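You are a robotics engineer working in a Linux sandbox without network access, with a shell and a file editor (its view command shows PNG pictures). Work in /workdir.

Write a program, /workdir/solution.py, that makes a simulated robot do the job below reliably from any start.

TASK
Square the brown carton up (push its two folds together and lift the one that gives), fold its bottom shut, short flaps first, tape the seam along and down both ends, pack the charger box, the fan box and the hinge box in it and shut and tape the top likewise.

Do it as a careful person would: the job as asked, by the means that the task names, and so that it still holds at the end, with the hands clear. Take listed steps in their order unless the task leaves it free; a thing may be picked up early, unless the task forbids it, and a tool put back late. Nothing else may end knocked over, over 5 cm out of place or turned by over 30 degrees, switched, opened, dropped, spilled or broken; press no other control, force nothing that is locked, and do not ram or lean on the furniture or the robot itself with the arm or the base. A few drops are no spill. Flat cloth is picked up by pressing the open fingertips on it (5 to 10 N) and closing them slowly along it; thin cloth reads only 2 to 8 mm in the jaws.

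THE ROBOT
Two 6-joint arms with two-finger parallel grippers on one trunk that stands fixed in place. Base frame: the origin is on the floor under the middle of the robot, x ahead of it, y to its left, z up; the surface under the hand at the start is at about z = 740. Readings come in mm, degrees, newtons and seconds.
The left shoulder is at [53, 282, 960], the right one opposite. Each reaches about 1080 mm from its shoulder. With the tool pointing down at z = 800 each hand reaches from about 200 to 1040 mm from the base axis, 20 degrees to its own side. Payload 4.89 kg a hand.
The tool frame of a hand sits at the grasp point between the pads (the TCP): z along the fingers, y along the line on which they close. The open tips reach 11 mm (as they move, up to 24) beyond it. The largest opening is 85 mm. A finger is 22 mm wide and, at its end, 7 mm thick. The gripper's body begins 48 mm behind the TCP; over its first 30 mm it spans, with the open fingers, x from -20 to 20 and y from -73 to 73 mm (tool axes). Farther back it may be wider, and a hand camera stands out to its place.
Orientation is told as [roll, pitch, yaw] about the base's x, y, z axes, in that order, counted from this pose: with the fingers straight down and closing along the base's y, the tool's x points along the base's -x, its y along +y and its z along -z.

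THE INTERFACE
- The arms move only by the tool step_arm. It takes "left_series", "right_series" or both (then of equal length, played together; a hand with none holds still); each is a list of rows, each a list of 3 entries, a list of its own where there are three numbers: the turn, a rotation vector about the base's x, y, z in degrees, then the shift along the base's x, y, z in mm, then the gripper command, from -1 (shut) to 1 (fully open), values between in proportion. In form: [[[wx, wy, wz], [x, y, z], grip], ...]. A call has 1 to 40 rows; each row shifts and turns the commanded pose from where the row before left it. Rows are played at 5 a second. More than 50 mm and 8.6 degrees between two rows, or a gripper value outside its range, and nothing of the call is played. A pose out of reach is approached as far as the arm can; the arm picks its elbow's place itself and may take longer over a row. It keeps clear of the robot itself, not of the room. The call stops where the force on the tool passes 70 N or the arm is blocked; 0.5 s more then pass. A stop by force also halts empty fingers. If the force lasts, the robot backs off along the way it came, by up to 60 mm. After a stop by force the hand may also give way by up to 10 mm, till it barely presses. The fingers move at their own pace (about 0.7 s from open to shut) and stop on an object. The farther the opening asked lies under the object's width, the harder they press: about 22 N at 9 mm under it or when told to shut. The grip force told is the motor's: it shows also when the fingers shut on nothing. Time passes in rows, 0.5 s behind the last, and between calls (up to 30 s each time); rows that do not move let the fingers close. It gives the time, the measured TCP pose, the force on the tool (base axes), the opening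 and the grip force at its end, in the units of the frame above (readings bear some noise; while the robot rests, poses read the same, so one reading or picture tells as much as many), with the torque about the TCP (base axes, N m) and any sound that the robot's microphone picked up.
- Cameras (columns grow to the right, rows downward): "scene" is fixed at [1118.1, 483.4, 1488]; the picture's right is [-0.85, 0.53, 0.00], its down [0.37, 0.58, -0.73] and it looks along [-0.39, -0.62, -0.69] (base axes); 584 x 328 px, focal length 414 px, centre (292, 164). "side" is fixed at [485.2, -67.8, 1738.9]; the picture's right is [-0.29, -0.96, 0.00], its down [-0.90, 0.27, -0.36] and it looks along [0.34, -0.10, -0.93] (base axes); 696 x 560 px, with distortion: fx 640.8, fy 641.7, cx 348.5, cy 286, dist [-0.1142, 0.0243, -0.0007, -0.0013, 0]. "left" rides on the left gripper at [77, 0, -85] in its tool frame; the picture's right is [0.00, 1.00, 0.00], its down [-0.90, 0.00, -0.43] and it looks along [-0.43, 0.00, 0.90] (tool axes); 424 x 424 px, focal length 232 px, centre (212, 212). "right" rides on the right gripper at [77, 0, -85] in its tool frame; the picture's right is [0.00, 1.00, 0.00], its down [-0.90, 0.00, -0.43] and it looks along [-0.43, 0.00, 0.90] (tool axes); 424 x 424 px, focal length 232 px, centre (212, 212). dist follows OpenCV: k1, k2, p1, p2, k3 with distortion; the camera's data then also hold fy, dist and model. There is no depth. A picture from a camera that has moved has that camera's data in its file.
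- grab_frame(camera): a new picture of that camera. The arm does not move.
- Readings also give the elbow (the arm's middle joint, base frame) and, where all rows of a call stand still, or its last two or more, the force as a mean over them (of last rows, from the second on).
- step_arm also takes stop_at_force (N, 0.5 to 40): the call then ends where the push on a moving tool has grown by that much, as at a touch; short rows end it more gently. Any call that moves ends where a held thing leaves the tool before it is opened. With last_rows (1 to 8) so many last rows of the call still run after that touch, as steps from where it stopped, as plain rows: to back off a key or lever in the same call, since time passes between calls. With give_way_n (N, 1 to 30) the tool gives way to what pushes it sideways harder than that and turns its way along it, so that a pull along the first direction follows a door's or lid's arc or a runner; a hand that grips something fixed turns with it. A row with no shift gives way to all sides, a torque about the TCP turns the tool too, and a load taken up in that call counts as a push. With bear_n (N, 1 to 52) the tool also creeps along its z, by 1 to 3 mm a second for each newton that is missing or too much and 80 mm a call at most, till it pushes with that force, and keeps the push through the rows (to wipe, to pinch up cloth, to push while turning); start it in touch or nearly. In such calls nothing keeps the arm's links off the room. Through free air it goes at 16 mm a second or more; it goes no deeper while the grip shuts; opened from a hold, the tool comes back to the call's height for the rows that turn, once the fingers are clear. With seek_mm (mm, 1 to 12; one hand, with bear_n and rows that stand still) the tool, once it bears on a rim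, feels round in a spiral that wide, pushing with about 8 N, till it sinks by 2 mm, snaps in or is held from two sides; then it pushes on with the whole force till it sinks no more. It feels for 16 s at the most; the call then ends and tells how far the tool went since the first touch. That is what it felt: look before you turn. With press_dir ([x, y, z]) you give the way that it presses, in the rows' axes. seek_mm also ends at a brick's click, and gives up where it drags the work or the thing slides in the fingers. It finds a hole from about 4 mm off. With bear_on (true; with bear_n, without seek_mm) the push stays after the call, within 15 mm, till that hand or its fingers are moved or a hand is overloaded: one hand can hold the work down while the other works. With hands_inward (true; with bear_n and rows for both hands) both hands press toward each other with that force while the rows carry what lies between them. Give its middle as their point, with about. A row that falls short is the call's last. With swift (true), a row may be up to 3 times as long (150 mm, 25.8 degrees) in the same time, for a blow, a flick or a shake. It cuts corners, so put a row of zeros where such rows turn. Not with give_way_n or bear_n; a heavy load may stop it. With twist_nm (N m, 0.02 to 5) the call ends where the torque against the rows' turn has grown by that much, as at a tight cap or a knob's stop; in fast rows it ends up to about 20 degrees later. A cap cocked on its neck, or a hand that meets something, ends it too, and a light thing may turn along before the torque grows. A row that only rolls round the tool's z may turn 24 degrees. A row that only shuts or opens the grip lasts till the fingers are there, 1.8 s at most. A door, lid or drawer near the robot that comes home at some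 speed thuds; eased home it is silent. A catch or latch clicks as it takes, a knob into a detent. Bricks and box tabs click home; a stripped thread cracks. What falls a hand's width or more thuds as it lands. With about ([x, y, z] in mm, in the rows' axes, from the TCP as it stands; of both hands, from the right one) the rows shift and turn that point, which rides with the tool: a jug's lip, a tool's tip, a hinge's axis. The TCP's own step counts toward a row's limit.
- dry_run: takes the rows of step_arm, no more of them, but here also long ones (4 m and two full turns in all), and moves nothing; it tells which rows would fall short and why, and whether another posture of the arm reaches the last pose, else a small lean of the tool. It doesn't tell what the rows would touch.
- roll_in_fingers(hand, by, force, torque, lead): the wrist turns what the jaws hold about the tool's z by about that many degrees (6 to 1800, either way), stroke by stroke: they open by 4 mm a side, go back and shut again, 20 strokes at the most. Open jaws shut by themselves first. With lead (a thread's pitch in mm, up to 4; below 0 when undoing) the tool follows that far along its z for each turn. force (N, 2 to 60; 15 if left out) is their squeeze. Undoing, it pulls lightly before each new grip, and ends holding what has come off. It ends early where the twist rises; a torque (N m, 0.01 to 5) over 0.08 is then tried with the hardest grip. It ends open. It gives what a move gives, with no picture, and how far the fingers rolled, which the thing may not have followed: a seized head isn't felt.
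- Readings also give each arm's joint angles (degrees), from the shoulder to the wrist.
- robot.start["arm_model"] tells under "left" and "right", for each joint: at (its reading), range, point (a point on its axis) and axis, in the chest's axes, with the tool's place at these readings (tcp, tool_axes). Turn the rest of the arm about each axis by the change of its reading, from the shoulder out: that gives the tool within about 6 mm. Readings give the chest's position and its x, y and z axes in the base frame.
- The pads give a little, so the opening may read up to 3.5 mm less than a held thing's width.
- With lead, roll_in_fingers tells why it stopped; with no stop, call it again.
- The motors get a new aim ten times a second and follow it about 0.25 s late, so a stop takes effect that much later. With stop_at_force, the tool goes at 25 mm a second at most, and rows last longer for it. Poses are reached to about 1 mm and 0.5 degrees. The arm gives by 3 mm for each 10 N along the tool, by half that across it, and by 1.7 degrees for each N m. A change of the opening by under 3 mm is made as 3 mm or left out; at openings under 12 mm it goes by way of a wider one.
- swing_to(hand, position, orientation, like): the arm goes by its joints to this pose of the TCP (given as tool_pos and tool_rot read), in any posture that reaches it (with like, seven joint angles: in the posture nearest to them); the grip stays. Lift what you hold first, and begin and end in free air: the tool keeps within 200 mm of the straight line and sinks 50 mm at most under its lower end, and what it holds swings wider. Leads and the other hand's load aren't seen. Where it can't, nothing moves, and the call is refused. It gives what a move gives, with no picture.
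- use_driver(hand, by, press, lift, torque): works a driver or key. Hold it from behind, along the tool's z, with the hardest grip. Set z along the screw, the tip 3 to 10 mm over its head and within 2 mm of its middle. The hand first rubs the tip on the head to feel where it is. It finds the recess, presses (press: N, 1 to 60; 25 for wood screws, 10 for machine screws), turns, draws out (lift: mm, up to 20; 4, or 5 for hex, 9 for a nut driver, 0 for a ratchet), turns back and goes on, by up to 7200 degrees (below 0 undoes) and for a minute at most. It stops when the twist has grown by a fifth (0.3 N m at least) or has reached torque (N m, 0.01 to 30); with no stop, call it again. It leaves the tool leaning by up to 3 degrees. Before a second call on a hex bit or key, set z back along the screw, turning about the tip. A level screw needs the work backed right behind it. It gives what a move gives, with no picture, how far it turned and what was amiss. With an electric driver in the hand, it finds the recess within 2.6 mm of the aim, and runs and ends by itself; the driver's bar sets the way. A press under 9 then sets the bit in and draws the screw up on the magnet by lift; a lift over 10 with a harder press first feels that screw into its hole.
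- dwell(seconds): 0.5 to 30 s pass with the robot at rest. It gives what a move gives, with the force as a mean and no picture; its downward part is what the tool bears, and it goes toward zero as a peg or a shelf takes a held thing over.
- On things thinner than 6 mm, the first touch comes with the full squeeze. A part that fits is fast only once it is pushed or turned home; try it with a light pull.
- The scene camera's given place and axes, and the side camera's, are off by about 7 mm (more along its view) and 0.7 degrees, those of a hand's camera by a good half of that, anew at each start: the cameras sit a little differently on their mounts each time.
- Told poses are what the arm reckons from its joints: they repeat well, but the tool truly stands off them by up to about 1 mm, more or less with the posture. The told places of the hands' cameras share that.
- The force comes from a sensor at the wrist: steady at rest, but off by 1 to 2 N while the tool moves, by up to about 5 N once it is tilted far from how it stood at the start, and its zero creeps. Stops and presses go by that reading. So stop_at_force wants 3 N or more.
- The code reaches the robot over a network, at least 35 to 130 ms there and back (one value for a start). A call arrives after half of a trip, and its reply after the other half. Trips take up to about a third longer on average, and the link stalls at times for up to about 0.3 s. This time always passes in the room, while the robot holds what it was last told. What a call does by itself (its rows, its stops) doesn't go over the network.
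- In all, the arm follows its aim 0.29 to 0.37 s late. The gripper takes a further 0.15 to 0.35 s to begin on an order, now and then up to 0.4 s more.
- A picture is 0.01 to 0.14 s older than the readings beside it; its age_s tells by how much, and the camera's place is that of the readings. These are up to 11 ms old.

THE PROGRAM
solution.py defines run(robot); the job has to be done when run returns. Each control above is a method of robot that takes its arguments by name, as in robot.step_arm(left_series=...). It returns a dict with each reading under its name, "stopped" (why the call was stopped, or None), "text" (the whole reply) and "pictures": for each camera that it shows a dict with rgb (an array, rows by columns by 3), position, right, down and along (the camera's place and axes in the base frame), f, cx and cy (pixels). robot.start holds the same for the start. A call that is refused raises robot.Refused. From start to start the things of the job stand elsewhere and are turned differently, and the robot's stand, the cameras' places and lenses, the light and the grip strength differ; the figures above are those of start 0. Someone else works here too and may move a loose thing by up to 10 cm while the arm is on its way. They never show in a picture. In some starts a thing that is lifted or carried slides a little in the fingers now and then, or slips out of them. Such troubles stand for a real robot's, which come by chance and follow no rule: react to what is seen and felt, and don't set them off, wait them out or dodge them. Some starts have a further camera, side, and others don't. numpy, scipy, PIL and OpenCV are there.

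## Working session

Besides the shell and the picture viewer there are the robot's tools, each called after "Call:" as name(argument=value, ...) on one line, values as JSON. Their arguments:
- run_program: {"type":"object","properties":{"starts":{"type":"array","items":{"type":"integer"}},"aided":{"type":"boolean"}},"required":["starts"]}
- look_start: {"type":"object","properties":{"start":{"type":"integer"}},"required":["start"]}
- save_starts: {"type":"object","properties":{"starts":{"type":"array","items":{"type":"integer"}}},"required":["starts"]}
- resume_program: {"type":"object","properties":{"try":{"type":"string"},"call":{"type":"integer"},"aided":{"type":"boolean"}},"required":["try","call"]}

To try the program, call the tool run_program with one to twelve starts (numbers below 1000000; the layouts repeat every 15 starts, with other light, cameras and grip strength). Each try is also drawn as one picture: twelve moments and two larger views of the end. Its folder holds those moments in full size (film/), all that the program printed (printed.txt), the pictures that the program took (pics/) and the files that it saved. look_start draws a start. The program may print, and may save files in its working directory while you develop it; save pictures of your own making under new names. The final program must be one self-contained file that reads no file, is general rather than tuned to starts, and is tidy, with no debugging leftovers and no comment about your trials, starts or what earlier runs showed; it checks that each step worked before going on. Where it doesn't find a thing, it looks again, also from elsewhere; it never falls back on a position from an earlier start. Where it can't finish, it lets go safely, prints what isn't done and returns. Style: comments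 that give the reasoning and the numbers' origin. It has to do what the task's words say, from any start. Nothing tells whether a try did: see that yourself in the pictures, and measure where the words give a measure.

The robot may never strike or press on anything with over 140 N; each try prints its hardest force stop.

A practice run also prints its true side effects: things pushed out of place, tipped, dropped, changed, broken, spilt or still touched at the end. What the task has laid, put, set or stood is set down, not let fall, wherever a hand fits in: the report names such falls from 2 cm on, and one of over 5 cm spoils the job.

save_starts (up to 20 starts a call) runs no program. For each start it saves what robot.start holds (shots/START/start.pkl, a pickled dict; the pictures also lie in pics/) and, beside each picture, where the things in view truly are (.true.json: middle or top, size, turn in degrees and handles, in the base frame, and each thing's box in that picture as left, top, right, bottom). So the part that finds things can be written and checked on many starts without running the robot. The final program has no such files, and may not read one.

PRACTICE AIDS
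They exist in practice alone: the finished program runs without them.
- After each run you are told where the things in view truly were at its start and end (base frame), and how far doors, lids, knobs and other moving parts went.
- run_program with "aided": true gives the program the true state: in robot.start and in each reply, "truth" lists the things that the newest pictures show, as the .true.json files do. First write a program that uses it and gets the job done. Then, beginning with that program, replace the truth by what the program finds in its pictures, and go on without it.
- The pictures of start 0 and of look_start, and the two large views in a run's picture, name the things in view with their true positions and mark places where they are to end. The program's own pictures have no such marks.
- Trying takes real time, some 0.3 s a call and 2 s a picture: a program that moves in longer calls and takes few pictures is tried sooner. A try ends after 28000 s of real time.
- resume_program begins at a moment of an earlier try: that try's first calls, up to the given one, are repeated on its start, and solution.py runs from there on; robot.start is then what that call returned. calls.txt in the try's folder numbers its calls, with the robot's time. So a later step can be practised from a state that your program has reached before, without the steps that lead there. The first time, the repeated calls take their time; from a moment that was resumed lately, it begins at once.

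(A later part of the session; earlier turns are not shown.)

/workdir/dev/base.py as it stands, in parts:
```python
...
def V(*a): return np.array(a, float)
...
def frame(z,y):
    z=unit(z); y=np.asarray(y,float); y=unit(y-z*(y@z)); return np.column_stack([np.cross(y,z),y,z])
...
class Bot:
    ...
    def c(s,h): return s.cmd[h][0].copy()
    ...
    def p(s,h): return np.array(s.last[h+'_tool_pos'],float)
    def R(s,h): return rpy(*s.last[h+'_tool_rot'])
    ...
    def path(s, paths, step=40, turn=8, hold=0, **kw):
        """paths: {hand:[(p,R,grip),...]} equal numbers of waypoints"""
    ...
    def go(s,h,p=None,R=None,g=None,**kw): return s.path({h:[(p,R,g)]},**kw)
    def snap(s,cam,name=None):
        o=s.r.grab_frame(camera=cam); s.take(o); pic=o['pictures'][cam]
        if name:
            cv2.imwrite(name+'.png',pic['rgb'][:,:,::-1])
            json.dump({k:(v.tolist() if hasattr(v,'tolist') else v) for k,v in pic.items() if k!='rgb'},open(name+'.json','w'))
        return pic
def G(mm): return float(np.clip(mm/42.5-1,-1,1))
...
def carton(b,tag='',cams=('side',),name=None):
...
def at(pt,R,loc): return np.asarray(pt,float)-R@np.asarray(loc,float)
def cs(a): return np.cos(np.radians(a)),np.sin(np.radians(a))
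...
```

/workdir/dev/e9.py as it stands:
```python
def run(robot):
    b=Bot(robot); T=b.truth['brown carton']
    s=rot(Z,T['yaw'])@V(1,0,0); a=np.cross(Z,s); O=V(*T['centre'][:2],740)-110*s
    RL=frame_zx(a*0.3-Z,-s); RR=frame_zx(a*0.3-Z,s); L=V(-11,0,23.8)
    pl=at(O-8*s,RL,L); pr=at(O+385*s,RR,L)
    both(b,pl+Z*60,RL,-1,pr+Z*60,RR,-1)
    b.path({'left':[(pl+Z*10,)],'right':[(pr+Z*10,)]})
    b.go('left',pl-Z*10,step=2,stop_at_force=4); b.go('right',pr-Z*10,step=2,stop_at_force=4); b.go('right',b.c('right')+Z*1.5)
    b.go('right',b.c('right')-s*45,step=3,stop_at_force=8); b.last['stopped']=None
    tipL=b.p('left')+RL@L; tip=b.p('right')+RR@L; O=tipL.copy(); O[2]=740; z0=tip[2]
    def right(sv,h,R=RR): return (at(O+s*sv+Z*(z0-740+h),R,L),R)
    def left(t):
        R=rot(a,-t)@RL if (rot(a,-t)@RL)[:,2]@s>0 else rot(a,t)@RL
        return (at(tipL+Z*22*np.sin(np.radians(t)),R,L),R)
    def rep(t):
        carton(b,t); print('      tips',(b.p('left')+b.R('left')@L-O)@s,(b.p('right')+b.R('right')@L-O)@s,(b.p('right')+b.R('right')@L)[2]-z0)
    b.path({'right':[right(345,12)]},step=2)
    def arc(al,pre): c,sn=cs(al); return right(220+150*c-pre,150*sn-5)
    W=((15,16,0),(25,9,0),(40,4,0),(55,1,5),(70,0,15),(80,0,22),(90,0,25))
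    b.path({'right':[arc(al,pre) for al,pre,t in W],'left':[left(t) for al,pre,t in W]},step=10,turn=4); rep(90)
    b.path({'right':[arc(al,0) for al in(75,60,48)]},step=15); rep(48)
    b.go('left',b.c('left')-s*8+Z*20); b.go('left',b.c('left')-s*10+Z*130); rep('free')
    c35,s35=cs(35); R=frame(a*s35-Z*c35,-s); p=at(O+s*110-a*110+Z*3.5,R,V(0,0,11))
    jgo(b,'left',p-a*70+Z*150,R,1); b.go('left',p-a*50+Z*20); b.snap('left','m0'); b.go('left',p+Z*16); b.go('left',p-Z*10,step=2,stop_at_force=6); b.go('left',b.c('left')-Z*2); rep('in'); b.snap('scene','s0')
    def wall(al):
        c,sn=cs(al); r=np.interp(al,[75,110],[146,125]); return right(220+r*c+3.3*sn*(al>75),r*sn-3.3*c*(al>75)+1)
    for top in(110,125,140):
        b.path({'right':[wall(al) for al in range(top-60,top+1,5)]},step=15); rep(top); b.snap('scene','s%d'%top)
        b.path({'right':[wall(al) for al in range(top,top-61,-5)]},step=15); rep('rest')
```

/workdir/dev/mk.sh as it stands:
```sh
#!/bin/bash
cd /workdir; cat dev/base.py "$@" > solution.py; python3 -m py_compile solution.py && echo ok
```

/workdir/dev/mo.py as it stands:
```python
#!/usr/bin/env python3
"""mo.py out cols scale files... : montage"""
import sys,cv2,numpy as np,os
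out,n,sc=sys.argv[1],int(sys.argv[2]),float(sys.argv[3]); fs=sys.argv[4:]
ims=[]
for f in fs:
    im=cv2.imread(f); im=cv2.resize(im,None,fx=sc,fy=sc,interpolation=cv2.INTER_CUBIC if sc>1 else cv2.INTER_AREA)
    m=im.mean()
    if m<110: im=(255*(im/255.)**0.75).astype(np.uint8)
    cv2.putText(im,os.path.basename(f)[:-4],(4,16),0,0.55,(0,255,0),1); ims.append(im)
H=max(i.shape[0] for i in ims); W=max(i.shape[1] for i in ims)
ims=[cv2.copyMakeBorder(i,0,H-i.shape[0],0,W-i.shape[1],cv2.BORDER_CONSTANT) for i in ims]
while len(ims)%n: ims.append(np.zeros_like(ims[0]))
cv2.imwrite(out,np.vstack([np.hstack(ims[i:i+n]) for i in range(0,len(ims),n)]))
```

Call:
run_program(starts=[0], aided=true)

```text
start 0: the program ran to its end; ended at 58 s after 37 calls; force stops 0; side effects: carton front bottom is still touched; picture: runs/015_start0/film.png
truly, at the start (base frame, mm): brown carton middle [795.0, -165.0, 742.0], turned -90.0 degrees; charger box middle [682.0, 46.0, 758.0], turned 109.0 degrees; brown carton inside top [750.0, -165.0, 818.0], turned -90.0 degrees; fan box middle [1026.0, 4.0, 752.0], turned 82.0 degrees; hinge box middle [956.0, 53.0, 753.0], turned -87.0 degrees; brown carton back bottom flap middle [706.0, -315.0, 751.0], turned to 0.0 degrees (shut 90.0, open 0.0); brown carton back wall middle [795.0, -315.0, 751.0], turned to 178.0 degrees (shut 90.0, open 0.0); brown carton front bottom flap middle [706.0, -165.0, 742.0], turned to 0.0 degrees (shut 90.0, open 0.0); green plug middle [836.0, 160.0, 746.0], turned 1.0 degrees; brown carton left bottom flap middle [710.0, -130.0, 748.0], turned to 0.0 degrees (shut 90.0, open 0.0); white plug middle [866.0, 184.0, 746.0], turned 1.0 degrees; brown carton back top flap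 middle [884.0, -315.0, 751.0], turned to 0.0 degrees (shut 90.0, open 0.0); brown carton left wall middle [795.0, -130.0, 748.0], turned to 2.0 degrees (shut 90.0, open 0.0); red plug middle [894.0, 152.0, 747.0], turned 179.0 degrees; yellow plug middle [926.0, 184.0, 746.0], turned 1.0 degrees; brown carton front top flap middle [884.0, -165.0, 742.0], turned to 0.0 degrees (shut 90.0, open 0.0)
truly, at the end (base frame, mm): brown carton middle [796.0, -120.0, 742.0], turned -91.0 degrees; charger box middle [682.0, 46.0, 758.0], turned 109.0 degrees; brown carton inside top [752.0, -120.0, 818.0], turned -91.0 degrees; fan box middle [1026.0, 4.0, 752.0], turned 82.0 degrees; hinge box middle [956.0, 53.0, 753.0], turned -87.0 degrees; brown carton front bottom flap middle [707.0, -119.0, 742.0], turned to -0.0 degrees (shut 90.0, open 0.0); brown carton left bottom flap middle [712.0, -73.0, 784.0], turned to 0.1 degrees (shut 90.0, open 0.0); brown carton back wall middle [795.0, -249.0, 822.0], turned to 149.3 degrees (shut 90.0, open 0.0); brown carton back bottom flap middle [706.0, -248.0, 822.0], turned to 0.0 degrees (shut 90.0, open 0.0); brown carton right wall middle [794.0, -296.0, 780.0], turned to 30.7 degrees (shut 90.0, open 0.0); brown carton back top flap middle [884.0, -250.0, 822.0], turned to 0.0 degrees (shut 90.0, open 0.0); brown carton left wall middle [797.0, -74.0, 784.0], turned to 30.7 degrees (shut 90.0, open 0.0); brown carton right bottom flap middle [709.0, -295.0, 780.0], turned to -0.0 degrees (shut 90.0, open 0.0); brown carton right top flap middle [879.0, -296.0, 780.0], turned to -0.1 degrees (shut 90.0, open 0.0); brown carton front top flap middle [885.0, -121.0, 742.0], turned to 0.0 degrees (shut 90.0, open 0.0); brown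 carton left top flap middle [882.0, -75.0, 784.0], turned to 0.1 degrees (shut 90.0, open 0.0)
truly, parts that move: brown carton back bottom flap turns from 90 (shut) to 0 (open) degrees: 0 at the start, 0 to 0 on the way, 0 at the end; brown carton back wall turns from 90 (shut) to 0 (open) degrees: 178 at the start, 86.9 to 178 on the way, 149.3 at the end; brown carton front bottom flap turns from 90 (shut) to 0 (open) degrees: 0 at the start, 0 to 0 on the way, -0 at the end; brown carton left bottom flap turns from 90 (shut) to 0 (open) degrees: 0 at the start, 0 to 0.1 on the way, 0.1 at the end; brown carton back top flap turns from 90 (shut) to 0 (open) degrees: 0 at the start, 0 to 0 on the way, 0 at the end; brown carton left wall turns from 90 (shut) to 0 (open) degrees: 2 at the start, 2 to 93.1 on the way, 30.7 at the end; brown carton front top flap turns from 90 (shut) to 0 (open) degrees: 0 at the start, 0 to 0 on the way, 0 at the end; brown carton left top flap turns from 90 (shut) to 0 (open) degrees: 0 at the start, 0 to 0.1 on the way, 0.1 at the end
  <90> t=21.7 c[796.0, -154.0, 749.0] yaw-90.0 tilt2 kbf=-0 ktf=-0 kw=87 fbf=0 ftf=0 lbf=-0 ltf=-0 lw=93 rbf=-0 rtf=-0 rw=93  | FL [-0.3, 2.4, -1.3] FR [-0.1, -4.1, 1.4] 
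      tips 0.30080203404083505 221.63630605410108 146.23129486134349
  <48> t=24.2 c[796.0, -155.0, 744.0] yaw-90.0 tilt1 kbf=-0 ktf=-0 kw=129 fbf=0 ftf=0 lbf=-0 ltf=-0 lw=51 rbf=-0 rtf=-0  | FL [0.4, 0.4, -0.8] FR [-1.3, -0.9, 0.5] 
      tips 0.5303982926530396 321.2451335538094 107.05799829742216
  <free> t=26.6 c[796.0, -120.0, 742.0] yaw-91.0 tilt0 kbf=-0 ktf=0 kw=149 fbf=0 ftf=0 lbf=0 ltf=0 lw=31 rbf=-0  | FL [0.6, -0.3, -0.8] FR [-0.1, -0.5, 1.3] 
      tips -17.441585808215883 320.94498796666795 107.36996946937734
  <in> t=36.7 c[796.0, -120.0, 742.0] yaw-91.0 tilt0 kbf=-0 ktf=0 kw=149 fbf=-0 ftf=0 lbf=0 ltf=0 lw=31 rbf=-0 rtf=-0 rw=31  | FL [0.6, 1.7, 3.9] FR [-0.5, -1.0, 0.3] 
      tips 111.00202674872078 321.044987966668 107.46996946937736
  <110> t=40.1 c[796.0, -120.0, 742.0] yaw-91.0 tilt0 kbf=-0 ktf=0 kw=149 fbf=-0 ftf=0 lbf=0 ltf=0 lw=31 rbf=-0 rtf=-0 rw=31  | FL [1.3, 1.4, 4.1] FR [-0.6, -1.0, 1.9] 
      tips 111.06251467615935 180.2118839102261 119.1881883159931
  <rest> t=43.5 c[796.0, -120.0, 742.0] yaw-91.0 tilt0 kbf=0 ktf=0 kw=149 fbf=-0 ftf=0 lbf=0 ltf=0 lw=31 rbf=-0 rtf=-0 rw=31  | FL [0.8, 2.6, 3.9] FR [-0.5, -0.9, 0.9] 
      tips 111.10202674872077 313.9721833724644 112.71932354352157
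  <125> t=47.2 c[796.0, -120.0, 742.0] yaw-91.0 tilt0 kbf=0 ktf=0 kw=149 fbf=-0 ftf=0 lbf=0 ltf=0 lw=31 rbf=-0 rtf=-0 rw=31  | FL [1.6, 1.0, 3.8] FR [-0.5, -0.9, 0.5] 
      tips 111.10202674872077 151.21195336945735 105.5000902109449
  <rest> t=50.6 c[796.0, -120.0, 742.0] yaw-91.0 tilt0 kbf=0 ktf=0 kw=149 fbf=-0 ftf=0 lbf=0 ltf=0 lw=31 rbf=-0 rtf=-0 rw=31  | FL [1.1, 2.8, 4.4] FR [-0.7, -0.5, 1.1] 
      tips 111.10202674872077 281.59999999999997 133.0881883159933
  <140> t=54.4 c[796.0, -120.0, 742.0] yaw-91.0 tilt0 kbf=0 ktf=0 kw=149 fbf=-0 ftf=0 lbf=0 ltf=0 lw=31 rbf=-0 rtf=-0 rw=31  | FL [1.2, 1.5, 3.5] FR [-1.3, -0.8, 0.6] 
      tips 111.10202674872077 126.3118839102261 83.5881883159932
  <rest> t=57.8 c[796.0, -120.0, 742.0] yaw-91.0 tilt0 kbf=0 ktf=0 kw=149 fbf=-0 ftf=0 lbf=0 ltf=0 lw=31 rbf=-0 rtf=-0 rw=31  | FL [0.8, 2.7, 4.3] FR [0.2, -0.5, 0.2] 
      tips 111.10202674872077 247.57209314054992 140.80742166669745
```

```bash
cd /workdir && python3 - <<'E'
s=open('dev/e9.py').read()
s=s.replace("for al in(75,60,48)]},step=15); rep(48)","for al in(75,60,45,30)]+[arc(18,-4)]},step=15); rep(18)")
s=s.replace("O+s*110-a*110","O+s*120-a*110").replace("b.go('left',b.c('left')-Z*2); rep('in')","b.go('left',b.c('left')-Z*4); rep('in')")
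s=s.replace("    for top in(110,125,140):","    b.path({'right':[arc(al,0) for al in(25,35,45)]},step=15)\n    for top in(110,125,140):")
s=s.replace("range(top-60,top+1,5)","range(top-65,top+1,5)").replace("range(top,top-61,-5)","range(top,top-71,-5)")
open('dev/e9.py','w').write(s)
E
dev/mk.sh dev/kin.py dev/e9.py
```

```text
ok
```

Call:
run_program(starts=[0], aided=true)

```text
start 0: the program ran to its end; ended at 64 s after 38 calls; force stops 0; side effects: none; picture: runs/016_start0/film.png
truly, at the start (base frame, mm): brown carton middle [795.0, -165.0, 742.0], turned -90.0 degrees; charger box middle [682.0, 46.0, 758.0], turned 109.0 degrees; brown carton inside top [750.0, -165.0, 818.0], turned -90.0 degrees; fan box middle [1026.0, 4.0, 752.0], turned 82.0 degrees; hinge box middle [956.0, 53.0, 753.0], turned -87.0 degrees; brown carton back bottom flap middle [706.0, -315.0, 751.0], turned to 0.0 degrees (shut 90.0, open 0.0); brown carton back wall middle [795.0, -315.0, 751.0], turned to 178.0 degrees (shut 90.0, open 0.0); brown carton front bottom flap middle [706.0, -165.0, 742.0], turned to 0.0 degrees (shut 90.0, open 0.0); green plug middle [836.0, 160.0, 746.0], turned 1.0 degrees; brown carton left bottom flap middle [710.0, -130.0, 748.0], turned to 0.0 degrees (shut 90.0, open 0.0); white plug middle [866.0, 184.0, 746.0], turned 1.0 degrees; brown carton back top flap middle [884.0, -315.0, 751.0], turned to 0.0 degrees (shut 90.0, open 0.0); brown carton left wall middle [795.0, -130.0, 748.0], turned to 2.0 degrees (shut 90.0, open 0.0); red plug middle [894.0, 152.0, 747.0], turned 179.0 degrees; yellow plug middle [926.0, 184.0, 746.0], turned 1.0 degrees; brown carton front top flap middle [884.0, -165.0, 742.0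], turned to 0.0 degrees (shut 90.0, open 0.0)
truly, at the end (base frame, mm): brown carton middle [819.0, -100.0, 742.0], turned -80.0 degrees; charger box middle [682.0, 47.0, 758.0], turned 108.0 degrees; brown carton inside top [775.0, -107.0, 818.0], turned -80.0 degrees; fan box middle [1026.0, 4.0, 752.0], turned 82.0 degrees; hinge box middle [956.0, 53.0, 753.0], turned -87.0 degrees; brown carton front bottom flap middle [731.0, -115.0, 742.0], turned to 0.6 degrees (shut 90.0, open 0.0); brown carton left bottom flap middle [727.0, -68.0, 784.0], turned to -0.2 degrees (shut 90.0, open 0.0); brown carton back bottom flap middle [752.0, -241.0, 821.0], turned to 3.2 degrees (shut 90.0, open 0.0); brown carton right bottom flap middle [764.0, -287.0, 780.0], turned to -1.1 degrees (shut 90.0, open 0.0); brown carton back wall middle [840.0, -226.0, 824.0], turned to 148.7 degrees (shut 90.0, open 0.0); brown carton right wall middle [848.0, -273.0, 781.0], turned to 31.3 degrees (shut 90.0, open 0.0); brown carton left wall middle [811.0, -54.0, 784.0], turned to 31.3 degrees (shut 90.0, open 0.0); brown carton back top flap middle [928.0, -211.0, 824.0], turned to 0.1 degrees (shut 90.0, open 0.0); brown carton right top flap middle [932.0, -258.0, 781.0], turned to -0.0 degrees (shut 90.0, open 0.0); brown carton front top flap middle [906.0, -85.0, 742.0], turned to 1.1 degrees (shut 90.0, open 0.0); brown carton left top flap middle [895.0, -40.0, 784.0], turned to 0.0 degrees (shut 90.0, open 0.0)
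truly, parts that move: brown carton back bottom flap turns from 90 (shut) to 0 (open) degrees: 0 at the start, 0 to 3.2 on the way, 3.2 at the end; brown carton back wall turns from 90 (shut) to 0 (open) degrees: 178 at the start, 86.6 to 178 on the way, 148.7 at the end; brown carton front bottom flap turns from 90 (shut) to 0 (open) degrees: 0 at the start, 0 to 0.6 on the way, 0.6 at the end; brown carton left bottom flap turns from 90 (shut) to 0 (open) degrees: 0 at the start, -0.2 to 0 on the way, -0.2 at the end; brown carton back top flap turns from 90 (shut) to 0 (open) degrees: 0 at the start, 0 to 0.1 on the way, 0.1 at the end; brown carton left wall turns from 90 (shut) to 0 (open) degrees: 2 at the start, 2 to 93.4 on the way, 31.3 at the end; brown carton front top flap turns from 90 (shut) to 0 (open) degrees: 0 at the start, 0 to 1.1 on the way, 1.1 at the end; brown carton left top flap turns from 90 (shut) to 0 (open) degrees: 0 at the start, 0 to 0 on the way, 0 at the end
  <90> t=22.0 c[797.0, -153.0, 748.0] yaw-90.0 tilt2 kbf=-0 ktf=-0 kw=87 fbf=0 ftf=0 lbf=-0 ltf=-0 lw=93 rbf=-0 rtf=-0 rw=93  | FL [-0.2, 2.0, -1.7] FR [-0.2, -4.3, 1.1] 
      tips 0.0008020340408449813 221.1380682964932 146.62850044464278
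  <18> t=25.8 c[796.0, -154.0, 744.0] yaw-90.0 tilt1 kbf=-0 ktf=-0 kw=146 fbf=0 ftf=0 lbf=-0 ltf=-0 lw=34 rbf=-0  | FL [-0.6, -0.7, -0.5] FR [-0.3, -1.0, 0.9] 
      tips 0.27045003765023523 366.44713335671315 42.4558962744544
  <free> t=28.2 c[796.0, -154.0, 742.0] yaw-90.0 tilt0 kbf=-0 ktf=-0 kw=146 fbf=-0 ftf=-0 lbf=0 ltf=0 lw=34 rbf=-0  | FL [0.7, -0.4, -2.1] FR [-0.8, -0.6, 1.1] 
      tips -17.92954996234976 366.6866649306898 42.53617850644139
  <in> t=38.3 c[799.0, -154.0, 742.0] yaw-91.0 tilt0 kbf=-0 ktf=-0 kw=146 fbf=-0 ftf=0 lbf=0 lw=34 rbf=-0 rtf=-0 rw=34  | FL [0.0, 2.1, 6.9] FR [-0.9, -0.5, 0.9] 
      tips 120.54153881510835 366.68660291474276 42.74814894907172
  <110> t=43.8 c[819.0, -100.0, 742.0] yaw-80.0 tilt0 kbf=3 ktf=0 kw=146 fbf=1 ftf=1 lbf=-0 ltf=0 lw=34 rbf=-1 rtf=-0 rw=34  | FL [0.1, 1.0, 2.9] FR [-0.1, -0.6, 1.0] 
      tips 120.89999999999999 180.4483588280054 119.6074216666974
  <rest> t=47.5 c[819.0, -100.0, 742.0] yaw-80.0 tilt0 kbf=3 ktf=0 kw=146 fbf=1 ftf=1 lbf=-0 lw=34 rbf=-1 rtf=-0 rw=34  | FL [0.8, 2.0, 3.7] FR [-0.7, -0.1, 1.3] 
      tips 120.93947169044857 331.8483588280054 95.40742166669747
  <125> t=51.7 c[819.0, -100.0, 742.0] yaw-80.0 tilt0 kbf=3 ktf=0 kw=146 fbf=1 ftf=1 lbf=-0 ltf=0 lw=34 rbf=-1 rtf=-0 rw=34  | FL [0.6, 1.1, 3.0] FR [-1.0, -1.0, 0.8] 
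      tips 120.93947169044857 150.74835882800542 104.90742166669747
  <rest> t=55.5 c[819.0, -100.0, 742.0] yaw-80.0 tilt0 kbf=3 ktf=0 kw=146 fbf=1 ftf=1 lbf=-0 lw=34 rbf=-1 rtf=-0 rw=34  | FL [0.6, 1.7, 4.2] FR [-0.9, -1.1, 0.8] 
      tips 120.93947169044857 303.70860168739546 120.52672443617257
  <140> t=59.6 c[819.0, -100.0, 742.0] yaw-80.0 tilt0 kbf=3 ktf=0 kw=149 fbf=1 ftf=1 lbf=-0 ltf=0 lw=31 rbf=-1 rtf=-0 rw=31  | FL [0.6, 0.7, 2.7] FR [-0.8, -1.2, 1.0] 
      tips 120.93947169044857 126.34835882800542 84.5074216666975
  <rest> t=63.6 c[819.0, -100.0, 742.0] yaw-80.0 tilt0 kbf=3 ktf=0 kw=149 fbf=1 ftf=1 lbf=-0 ltf=0 lw=31 rbf=-1 rtf=-0 rw=31  | FL [0.2, 1.8, 3.9] FR [-0.4, 0.1, 0.7] 
      tips 120.83947169044858 269.8483588280054 138.80742166669745
```

```bash
cd /workdir && ls runs/016_start0 runs/016_start0/film; cat runs/016_start0/calls.txt | tr '\n' ';'; python3 dev/mo.py tmp/a.png 2 1.3 runs/016_start0/m0.png runs/016_start0/s0.png runs/016_start0/s110.png runs/016_start0/s140.png
```

```text
runs/016_start0:
calls.txt
film
film.png
m0.json
m0.png
pics
printed.txt
s0.json
s0.png
s110.json
s110.png
s125.json
s125.png
s140.json
s140.png
solution.py

runs/016_start0/film:
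00_0s.png
01_7s.png
02_13s.png
03_28s.png
04_34s.png
05_38s.png
06_44s.png
07_44s.png
08_52s.png
09_60s.png
10_60s.png
11_64s.png
1 3.9 s step_arm;2 5.0 s step_arm;3 7.1 s step_arm;4 9.1 s step_arm;5 10.0 s step_arm;6 13.1 s step_arm;7 16.6 s step_arm;8 22.0 s step_arm;9 22.1 s grab_frame;10 25.8 s step_arm;11 25.8 s grab_frame;12 26.7 s step_arm;13 28.2 s step_arm;14 28.2 s grab_frame;15 32.3 s step_arm;16 33.9 s step_arm;17 34.0 s grab_frame;18 35.1 s step_arm;19 37.4 s step_arm;20 38.3 s step_arm;21 38.3 s grab_frame;22 38.4 s grab_frame;23 40.3 s step_arm;24 43.8 s step_arm;25 43.8 s grab_frame;26 43.9 s grab_frame;27 47.5 s step_arm;28 47.6 s grab_frame;29 51.7 s step_arm;30 51.7 s grab_frame;31 51.8 s grab_frame;32 55.5 s step_arm;33 55.5 s grab_frame;34 59.6 s step_arm;35 59.7 s grab_frame;36 60.0 s grab_frame;37 63.6 s step_arm;38 63.7 s grab_frame;
```

View /workdir/tmp/a.png

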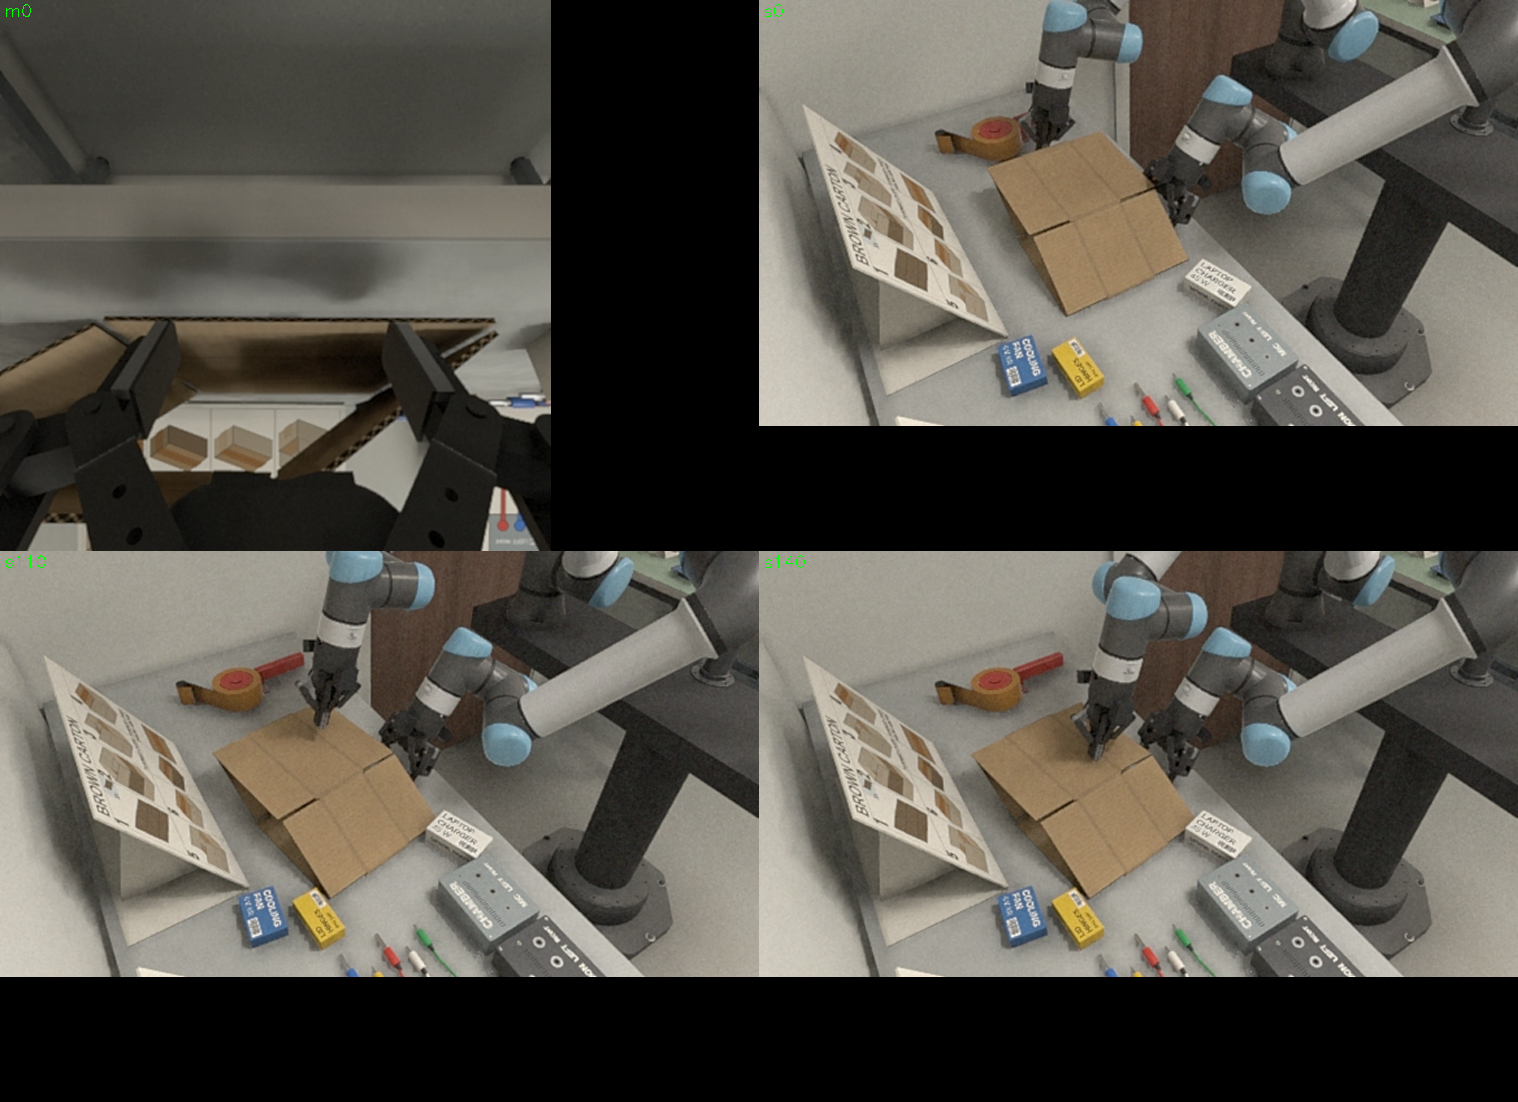

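```bash
cd /workdir && cat > dev/e10.py <<'E'
def run(robot):
    b=Bot(robot); b.grip['left']=1
    s=V(0,-1,0); a=V(1,0,0); RR=b.R('right'); L=V(-11,0,23.8); O=V(795.5,-44,740); z0=742.3
    O[1]=(b.p('right')+RR@L)[1]+366.7; print(O,b.p('right')+RR@L)
    def right(sv,h,R=RR): return (at(O+s*sv+Z*(z0-740+h),R,L),R)
    def rep(t):
        carton(b,t); print('      tips',b.p('left')+b.R('left')@V(11,0,22.3),(b.p('right')+b.R('right')@L-O)@s,(b.p('right')+b.R('right')@L)[2]-z0)
    def arc(al,pre): c,sn=cs(al); return right(220+150*c-pre,150*sn-5)
    c35,s35=cs(35); R=frame(a*s35-Z*c35,-s); p=at(O+s*145-a*108+Z*3.5,R,V(11,0,22.3))
    b.go('left',p-a*50+Z*20,g=G(40)); b.go('left',p+Z*10); rep('over'); b.go('left',p-Z*10,step=2,stop_at_force=6); rep('touch'); b.go('left',b.c('left')-Z*4); rep('in'); b.snap('left','m0')
    for al in(25,35,45,55):
        b.path({'right':[arc(al,0)]},step=15); rep(al)
    def wall(al):
        c,sn=cs(al); r=np.interp(al,[75,110],[146,125]); return right(220+r*c+3.3*sn*(al>75),r*sn-3.3*c*(al>75)+1)
    if b.truth['brown carton left wall']['now']<50: return
    for top in(110,125,140):
        b.path({'right':[wall(al) for al in range(top-55,top+1,5)]},step=15); rep(top); b.snap('scene','s%d'%top)
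        b.path({'right':[wall(al) for al in range(top,top-66,-5)]},step=15); rep('rest')
E
dev/mk.sh dev/kin.py dev/e10.py
```

```text
ok
```

Call:
resume_program(try="016_start0", call=16, aided=true)

```text
start 0: the program ran to its end; ended at 66 s after 31 calls; force stops 0; side effects: carton front bottom is still touched; picture: runs/017_start0/film.png
truly, at the start (base frame, mm): brown carton middle [795.0, -165.0, 742.0], turned -90.0 degrees; charger box middle [682.0, 46.0, 758.0], turned 109.0 degrees; brown carton inside top [750.0, -165.0, 818.0], turned -90.0 degrees; fan box middle [1026.0, 4.0, 752.0], turned 82.0 degrees; hinge box middle [956.0, 53.0, 753.0], turned -87.0 degrees; brown carton back bottom flap middle [706.0, -315.0, 751.0], turned to 0.0 degrees (shut 90.0, open 0.0); brown carton back wall middle [795.0, -315.0, 751.0], turned to 178.0 degrees (shut 90.0, open 0.0); brown carton front bottom flap middle [706.0, -165.0, 742.0], turned to 0.0 degrees (shut 90.0, open 0.0); green plug middle [836.0, 160.0, 746.0], turned 1.0 degrees; brown carton left bottom flap middle [710.0, -130.0, 748.0], turned to 0.0 degrees (shut 90.0, open 0.0); white plug middle [866.0, 184.0, 746.0], turned 1.0 degrees; brown carton back top flap middle [884.0, -315.0, 751.0], turned to 0.0 degrees (shut 90.0, open 0.0); brown carton left wall middle [795.0, -130.0, 748.0], turned to 2.0 degrees (shut 90.0, open 0.0); red plug middle [894.0, 152.0, 747.0], turned 179.0 degrees; yellow plug middle [926.0, 184.0, 746.0], turned 1.0 degrees; brown carton front top flap middle [884.0, -165.0, 742.0], turned to 0.0 degrees (shut 90.0, open 0.0)
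truly, at the end (base frame, mm): brown carton middle [807.0, -142.0, 742.0], turned -87.0 degrees; charger box middle [681.0, 53.0, 758.0], turned 107.0 degrees; fan box middle [1026.0, 4.0, 752.0], turned 82.0 degrees; hinge box middle [956.0, 53.0, 753.0], turned -87.0 degrees; brown carton front bottom flap middle [718.0, -146.0, 742.0], turned to -0.0 degrees (shut 90.0, open 0.0); brown carton right wall middle [813.0, -270.0, 817.0], turned to 77.7 degrees (shut 90.0, open 0.0); brown carton right bottom flap middle [728.0, -274.0, 816.0], turned to -1.3 degrees (shut 90.0, open 0.0); brown carton back bottom flap middle [720.0, -178.0, 890.0], turned to 2.5 degrees (shut 90.0, open 0.0); brown carton back wall middle [809.0, -174.0, 892.0], turned to 102.3 degrees (shut 90.0, open 0.0); brown carton right top flap middle [898.0, -266.0, 816.0], turned to -0.0 degrees (shut 90.0, open 0.0); brown carton left bottom flap middle [718.0, -50.0, 817.0], turned to -0.0 degrees (shut 90.0, open 0.0); brown carton back top flap middle [897.0, -170.0, 892.0], turned to -0.0 degrees (shut 90.0, open 0.0); brown carton left wall middle [803.0, -46.0, 817.0], turned to 77.7 degrees (shut 90.0, open 0.0); brown carton front top flap middle [896.0, -138.0, 742.0], turned to 0.0 degrees (shut 90.0, open 0.0); brown carton left top flap middle [888.0, -43.0, 817.0], turned to 0.0 degrees (shut 90.0, open 0.0); red tape gun middle [809.0, -573.0, 769.0], turned 5.0 degrees
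truly, parts that move: brown carton back bottom flap turns from 90 (shut) to 0 (open) degrees: 0 at the start, 0 to 5.8 on the way, 2.5 at the end; brown carton back wall turns from 90 (shut) to 0 (open) degrees: 178 at the start, 45 to 178 on the way, 102.3 at the end; brown carton front bottom flap turns from 90 (shut) to 0 (open) degrees: 0 at the start, 0 to 0.5 on the way, -0 at the end; brown carton left bottom flap turns from 90 (shut) to 0 (open) degrees: 0 at the start, 0 to 0.1 on the way, -0 at the end; brown carton back top flap turns from 90 (shut) to 0 (open) degrees: 0 at the start, 0 to 0 on the way, -0 at the end; brown carton left wall turns from 90 (shut) to 0 (open) degrees: 2 at the start, 2 to 135 on the way, 77.7 at the end; brown carton front top flap turns from 90 (shut) to 0 (open) degrees: 0 at the start, 0 to 0 on the way, 0 at the end; brown carton left top flap turns from 90 (shut) to 0 (open) degrees: 0 at the start, 0 to 0 on the way, 0 at the end
tf=0 lw=33 rbf=-0  | FL [-0.1, 2.1, 7.4] FR [-1.5, -0.4, 1.2] 
      tips [ 687.8 -188.   742.2] 366.7 43.03991291817806
  <25> t=41.1 c[803.0, -154.0, 742.0] yaw-92.0 tilt0 kbf=-0 ktf=-0 kw=147 fbf=-0 ftf=0 lbf=0 ltf=0 lw=33 rbf=-0 rw=33  | FL [0.4, 2.9, 8.2] FR [-0.8, -1.1, 0.6] 
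      tips [ 687.8 -188.1  742.2] 355.61185062225974 58.93991291817804
  <35> t=42.2 c[803.0, -154.0, 742.0] yaw-92.0 tilt0 kbf=-0 ktf=-0 kw=144 fbf=-0 ftf=0 lbf=0 ltf=0 lw=36 rbf=-0 rw=36  | FL [0.5, 2.0, 7.4] FR [-0.9, -1.0, 0.2] 
      tips [ 687.8 -188.1  742.2] 343.39993798405294 81.55188336080846
  <45> t=43.3 c[803.0, -154.0, 742.0] yaw-92.0 tilt0 kbf=-0 ktf=-0 kw=134 fbf=-0 ftf=0 lbf=0 ltf=0 lw=46 rbf=-0 rw=46  | FL [0.6, 2.4, 7.9] FR [-1.1, -1.1, 0.3] 
      tips [ 687.8 -188.1  742.2] 326.29999999999995 101.03991291817806
  <55> t=44.5 c[803.0, -154.0, 742.0] yaw-92.0 tilt0 kbf=6 ktf=-0 kw=124 fbf=0 ftf=0 lbf=0 ltf=0 lw=56 rbf=-1 rtf=-0 rw=56  | FL [-0.2, 3.5, 7.6] FR [0.6, -3.3, -0.1] 
      tips [ 688.  -188.   742.3] 306.3514033658034 118.03223485637943
  <110> t=47.6 c[807.0, -143.0, 742.0] yaw-88.0 tilt0 kbf=3 ktf=-0 kw=74 fbf=-0 ftf=0 lbf=0 ltf=0 lw=106 rbf=-1 rtf=-0 rw=106  | FL [0.4, 3.2, 8.0] FR [-1.8, -2.2, 1.8] 
      tips [ 688.  -187.7  742.1] 180.53956592727474 119.92026417672002
  <rest> t=51.2 c[807.0, -143.0, 742.0] yaw-88.0 tilt0 kbf=3 ktf=-0 kw=135 fbf=-0 ftf=0 lbf=0 lw=45 rbf=-1 rtf=-0 rw=45  | FL [0.6, 4.0, 8.1] FR [-0.2, -0.9, 1.3] 
      tips [ 688.  -187.7  742.1] 323.4604684260233 104.0596306861911
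  <125> t=55.1 c[807.0, -143.0, 742.0] yaw-88.0 tilt0 kbf=3 ktf=-0 kw=59 fbf=-0 ftf=0 lbf=0 ltf=0 lw=121 rbf=-1 rtf=-0 rw=121  | FL [0.2, 2.0, 8.0] FR [-0.5, -2.1, 2.0] 
      tips [ 687.9 -188.1  742.2] 151.0604273019202 105.87160085532855
  <rest> t=58.8 c[807.0, -143.0, 742.0] yaw-88.0 tilt0 kbf=3 ktf=-0 kw=120 fbf=-0 ftf=0 lbf=0 ltf=0 lw=60 rbf=-1 rtf=-0 rw=60  | FL [0.5, 2.9, 7.6] FR [-0.8, -0.3, 1.1] 
      tips [ 687.9 -188.   742.2] 292.6604273019202 127.37160085532855
  <140> t=62.5 c[807.0, -142.0, 742.0] yaw-87.0 tilt0 kbf=2 ktf=-0 kw=45 fbf=-0 ftf=0 lbf=-0 ltf=0 lw=135 rbf=-1 rtf=-0 rw=135  | FL [1.9, 2.4, 7.4] FR [-2.3, -6.4, 7.6] 
      tips [ 688.1 -187.8  742.2] 128.6909492355235 86.8246956841117
  <rest> t=66.1 c[807.0, -142.0, 742.0] yaw-87.0 tilt0 kbf=2 ktf=-0 kw=102 fbf=-0 ftf=0 lbf=-0 ltf=0 lw=78 rbf=-1 rtf=-0 rw=78  | FL [0.9, 3.4, 8.5] FR [-1.2, -0.8, 0.9] 
      tips [ 688.1 -187.8  742.2] 257.2604273019202 142.27160085532864
```

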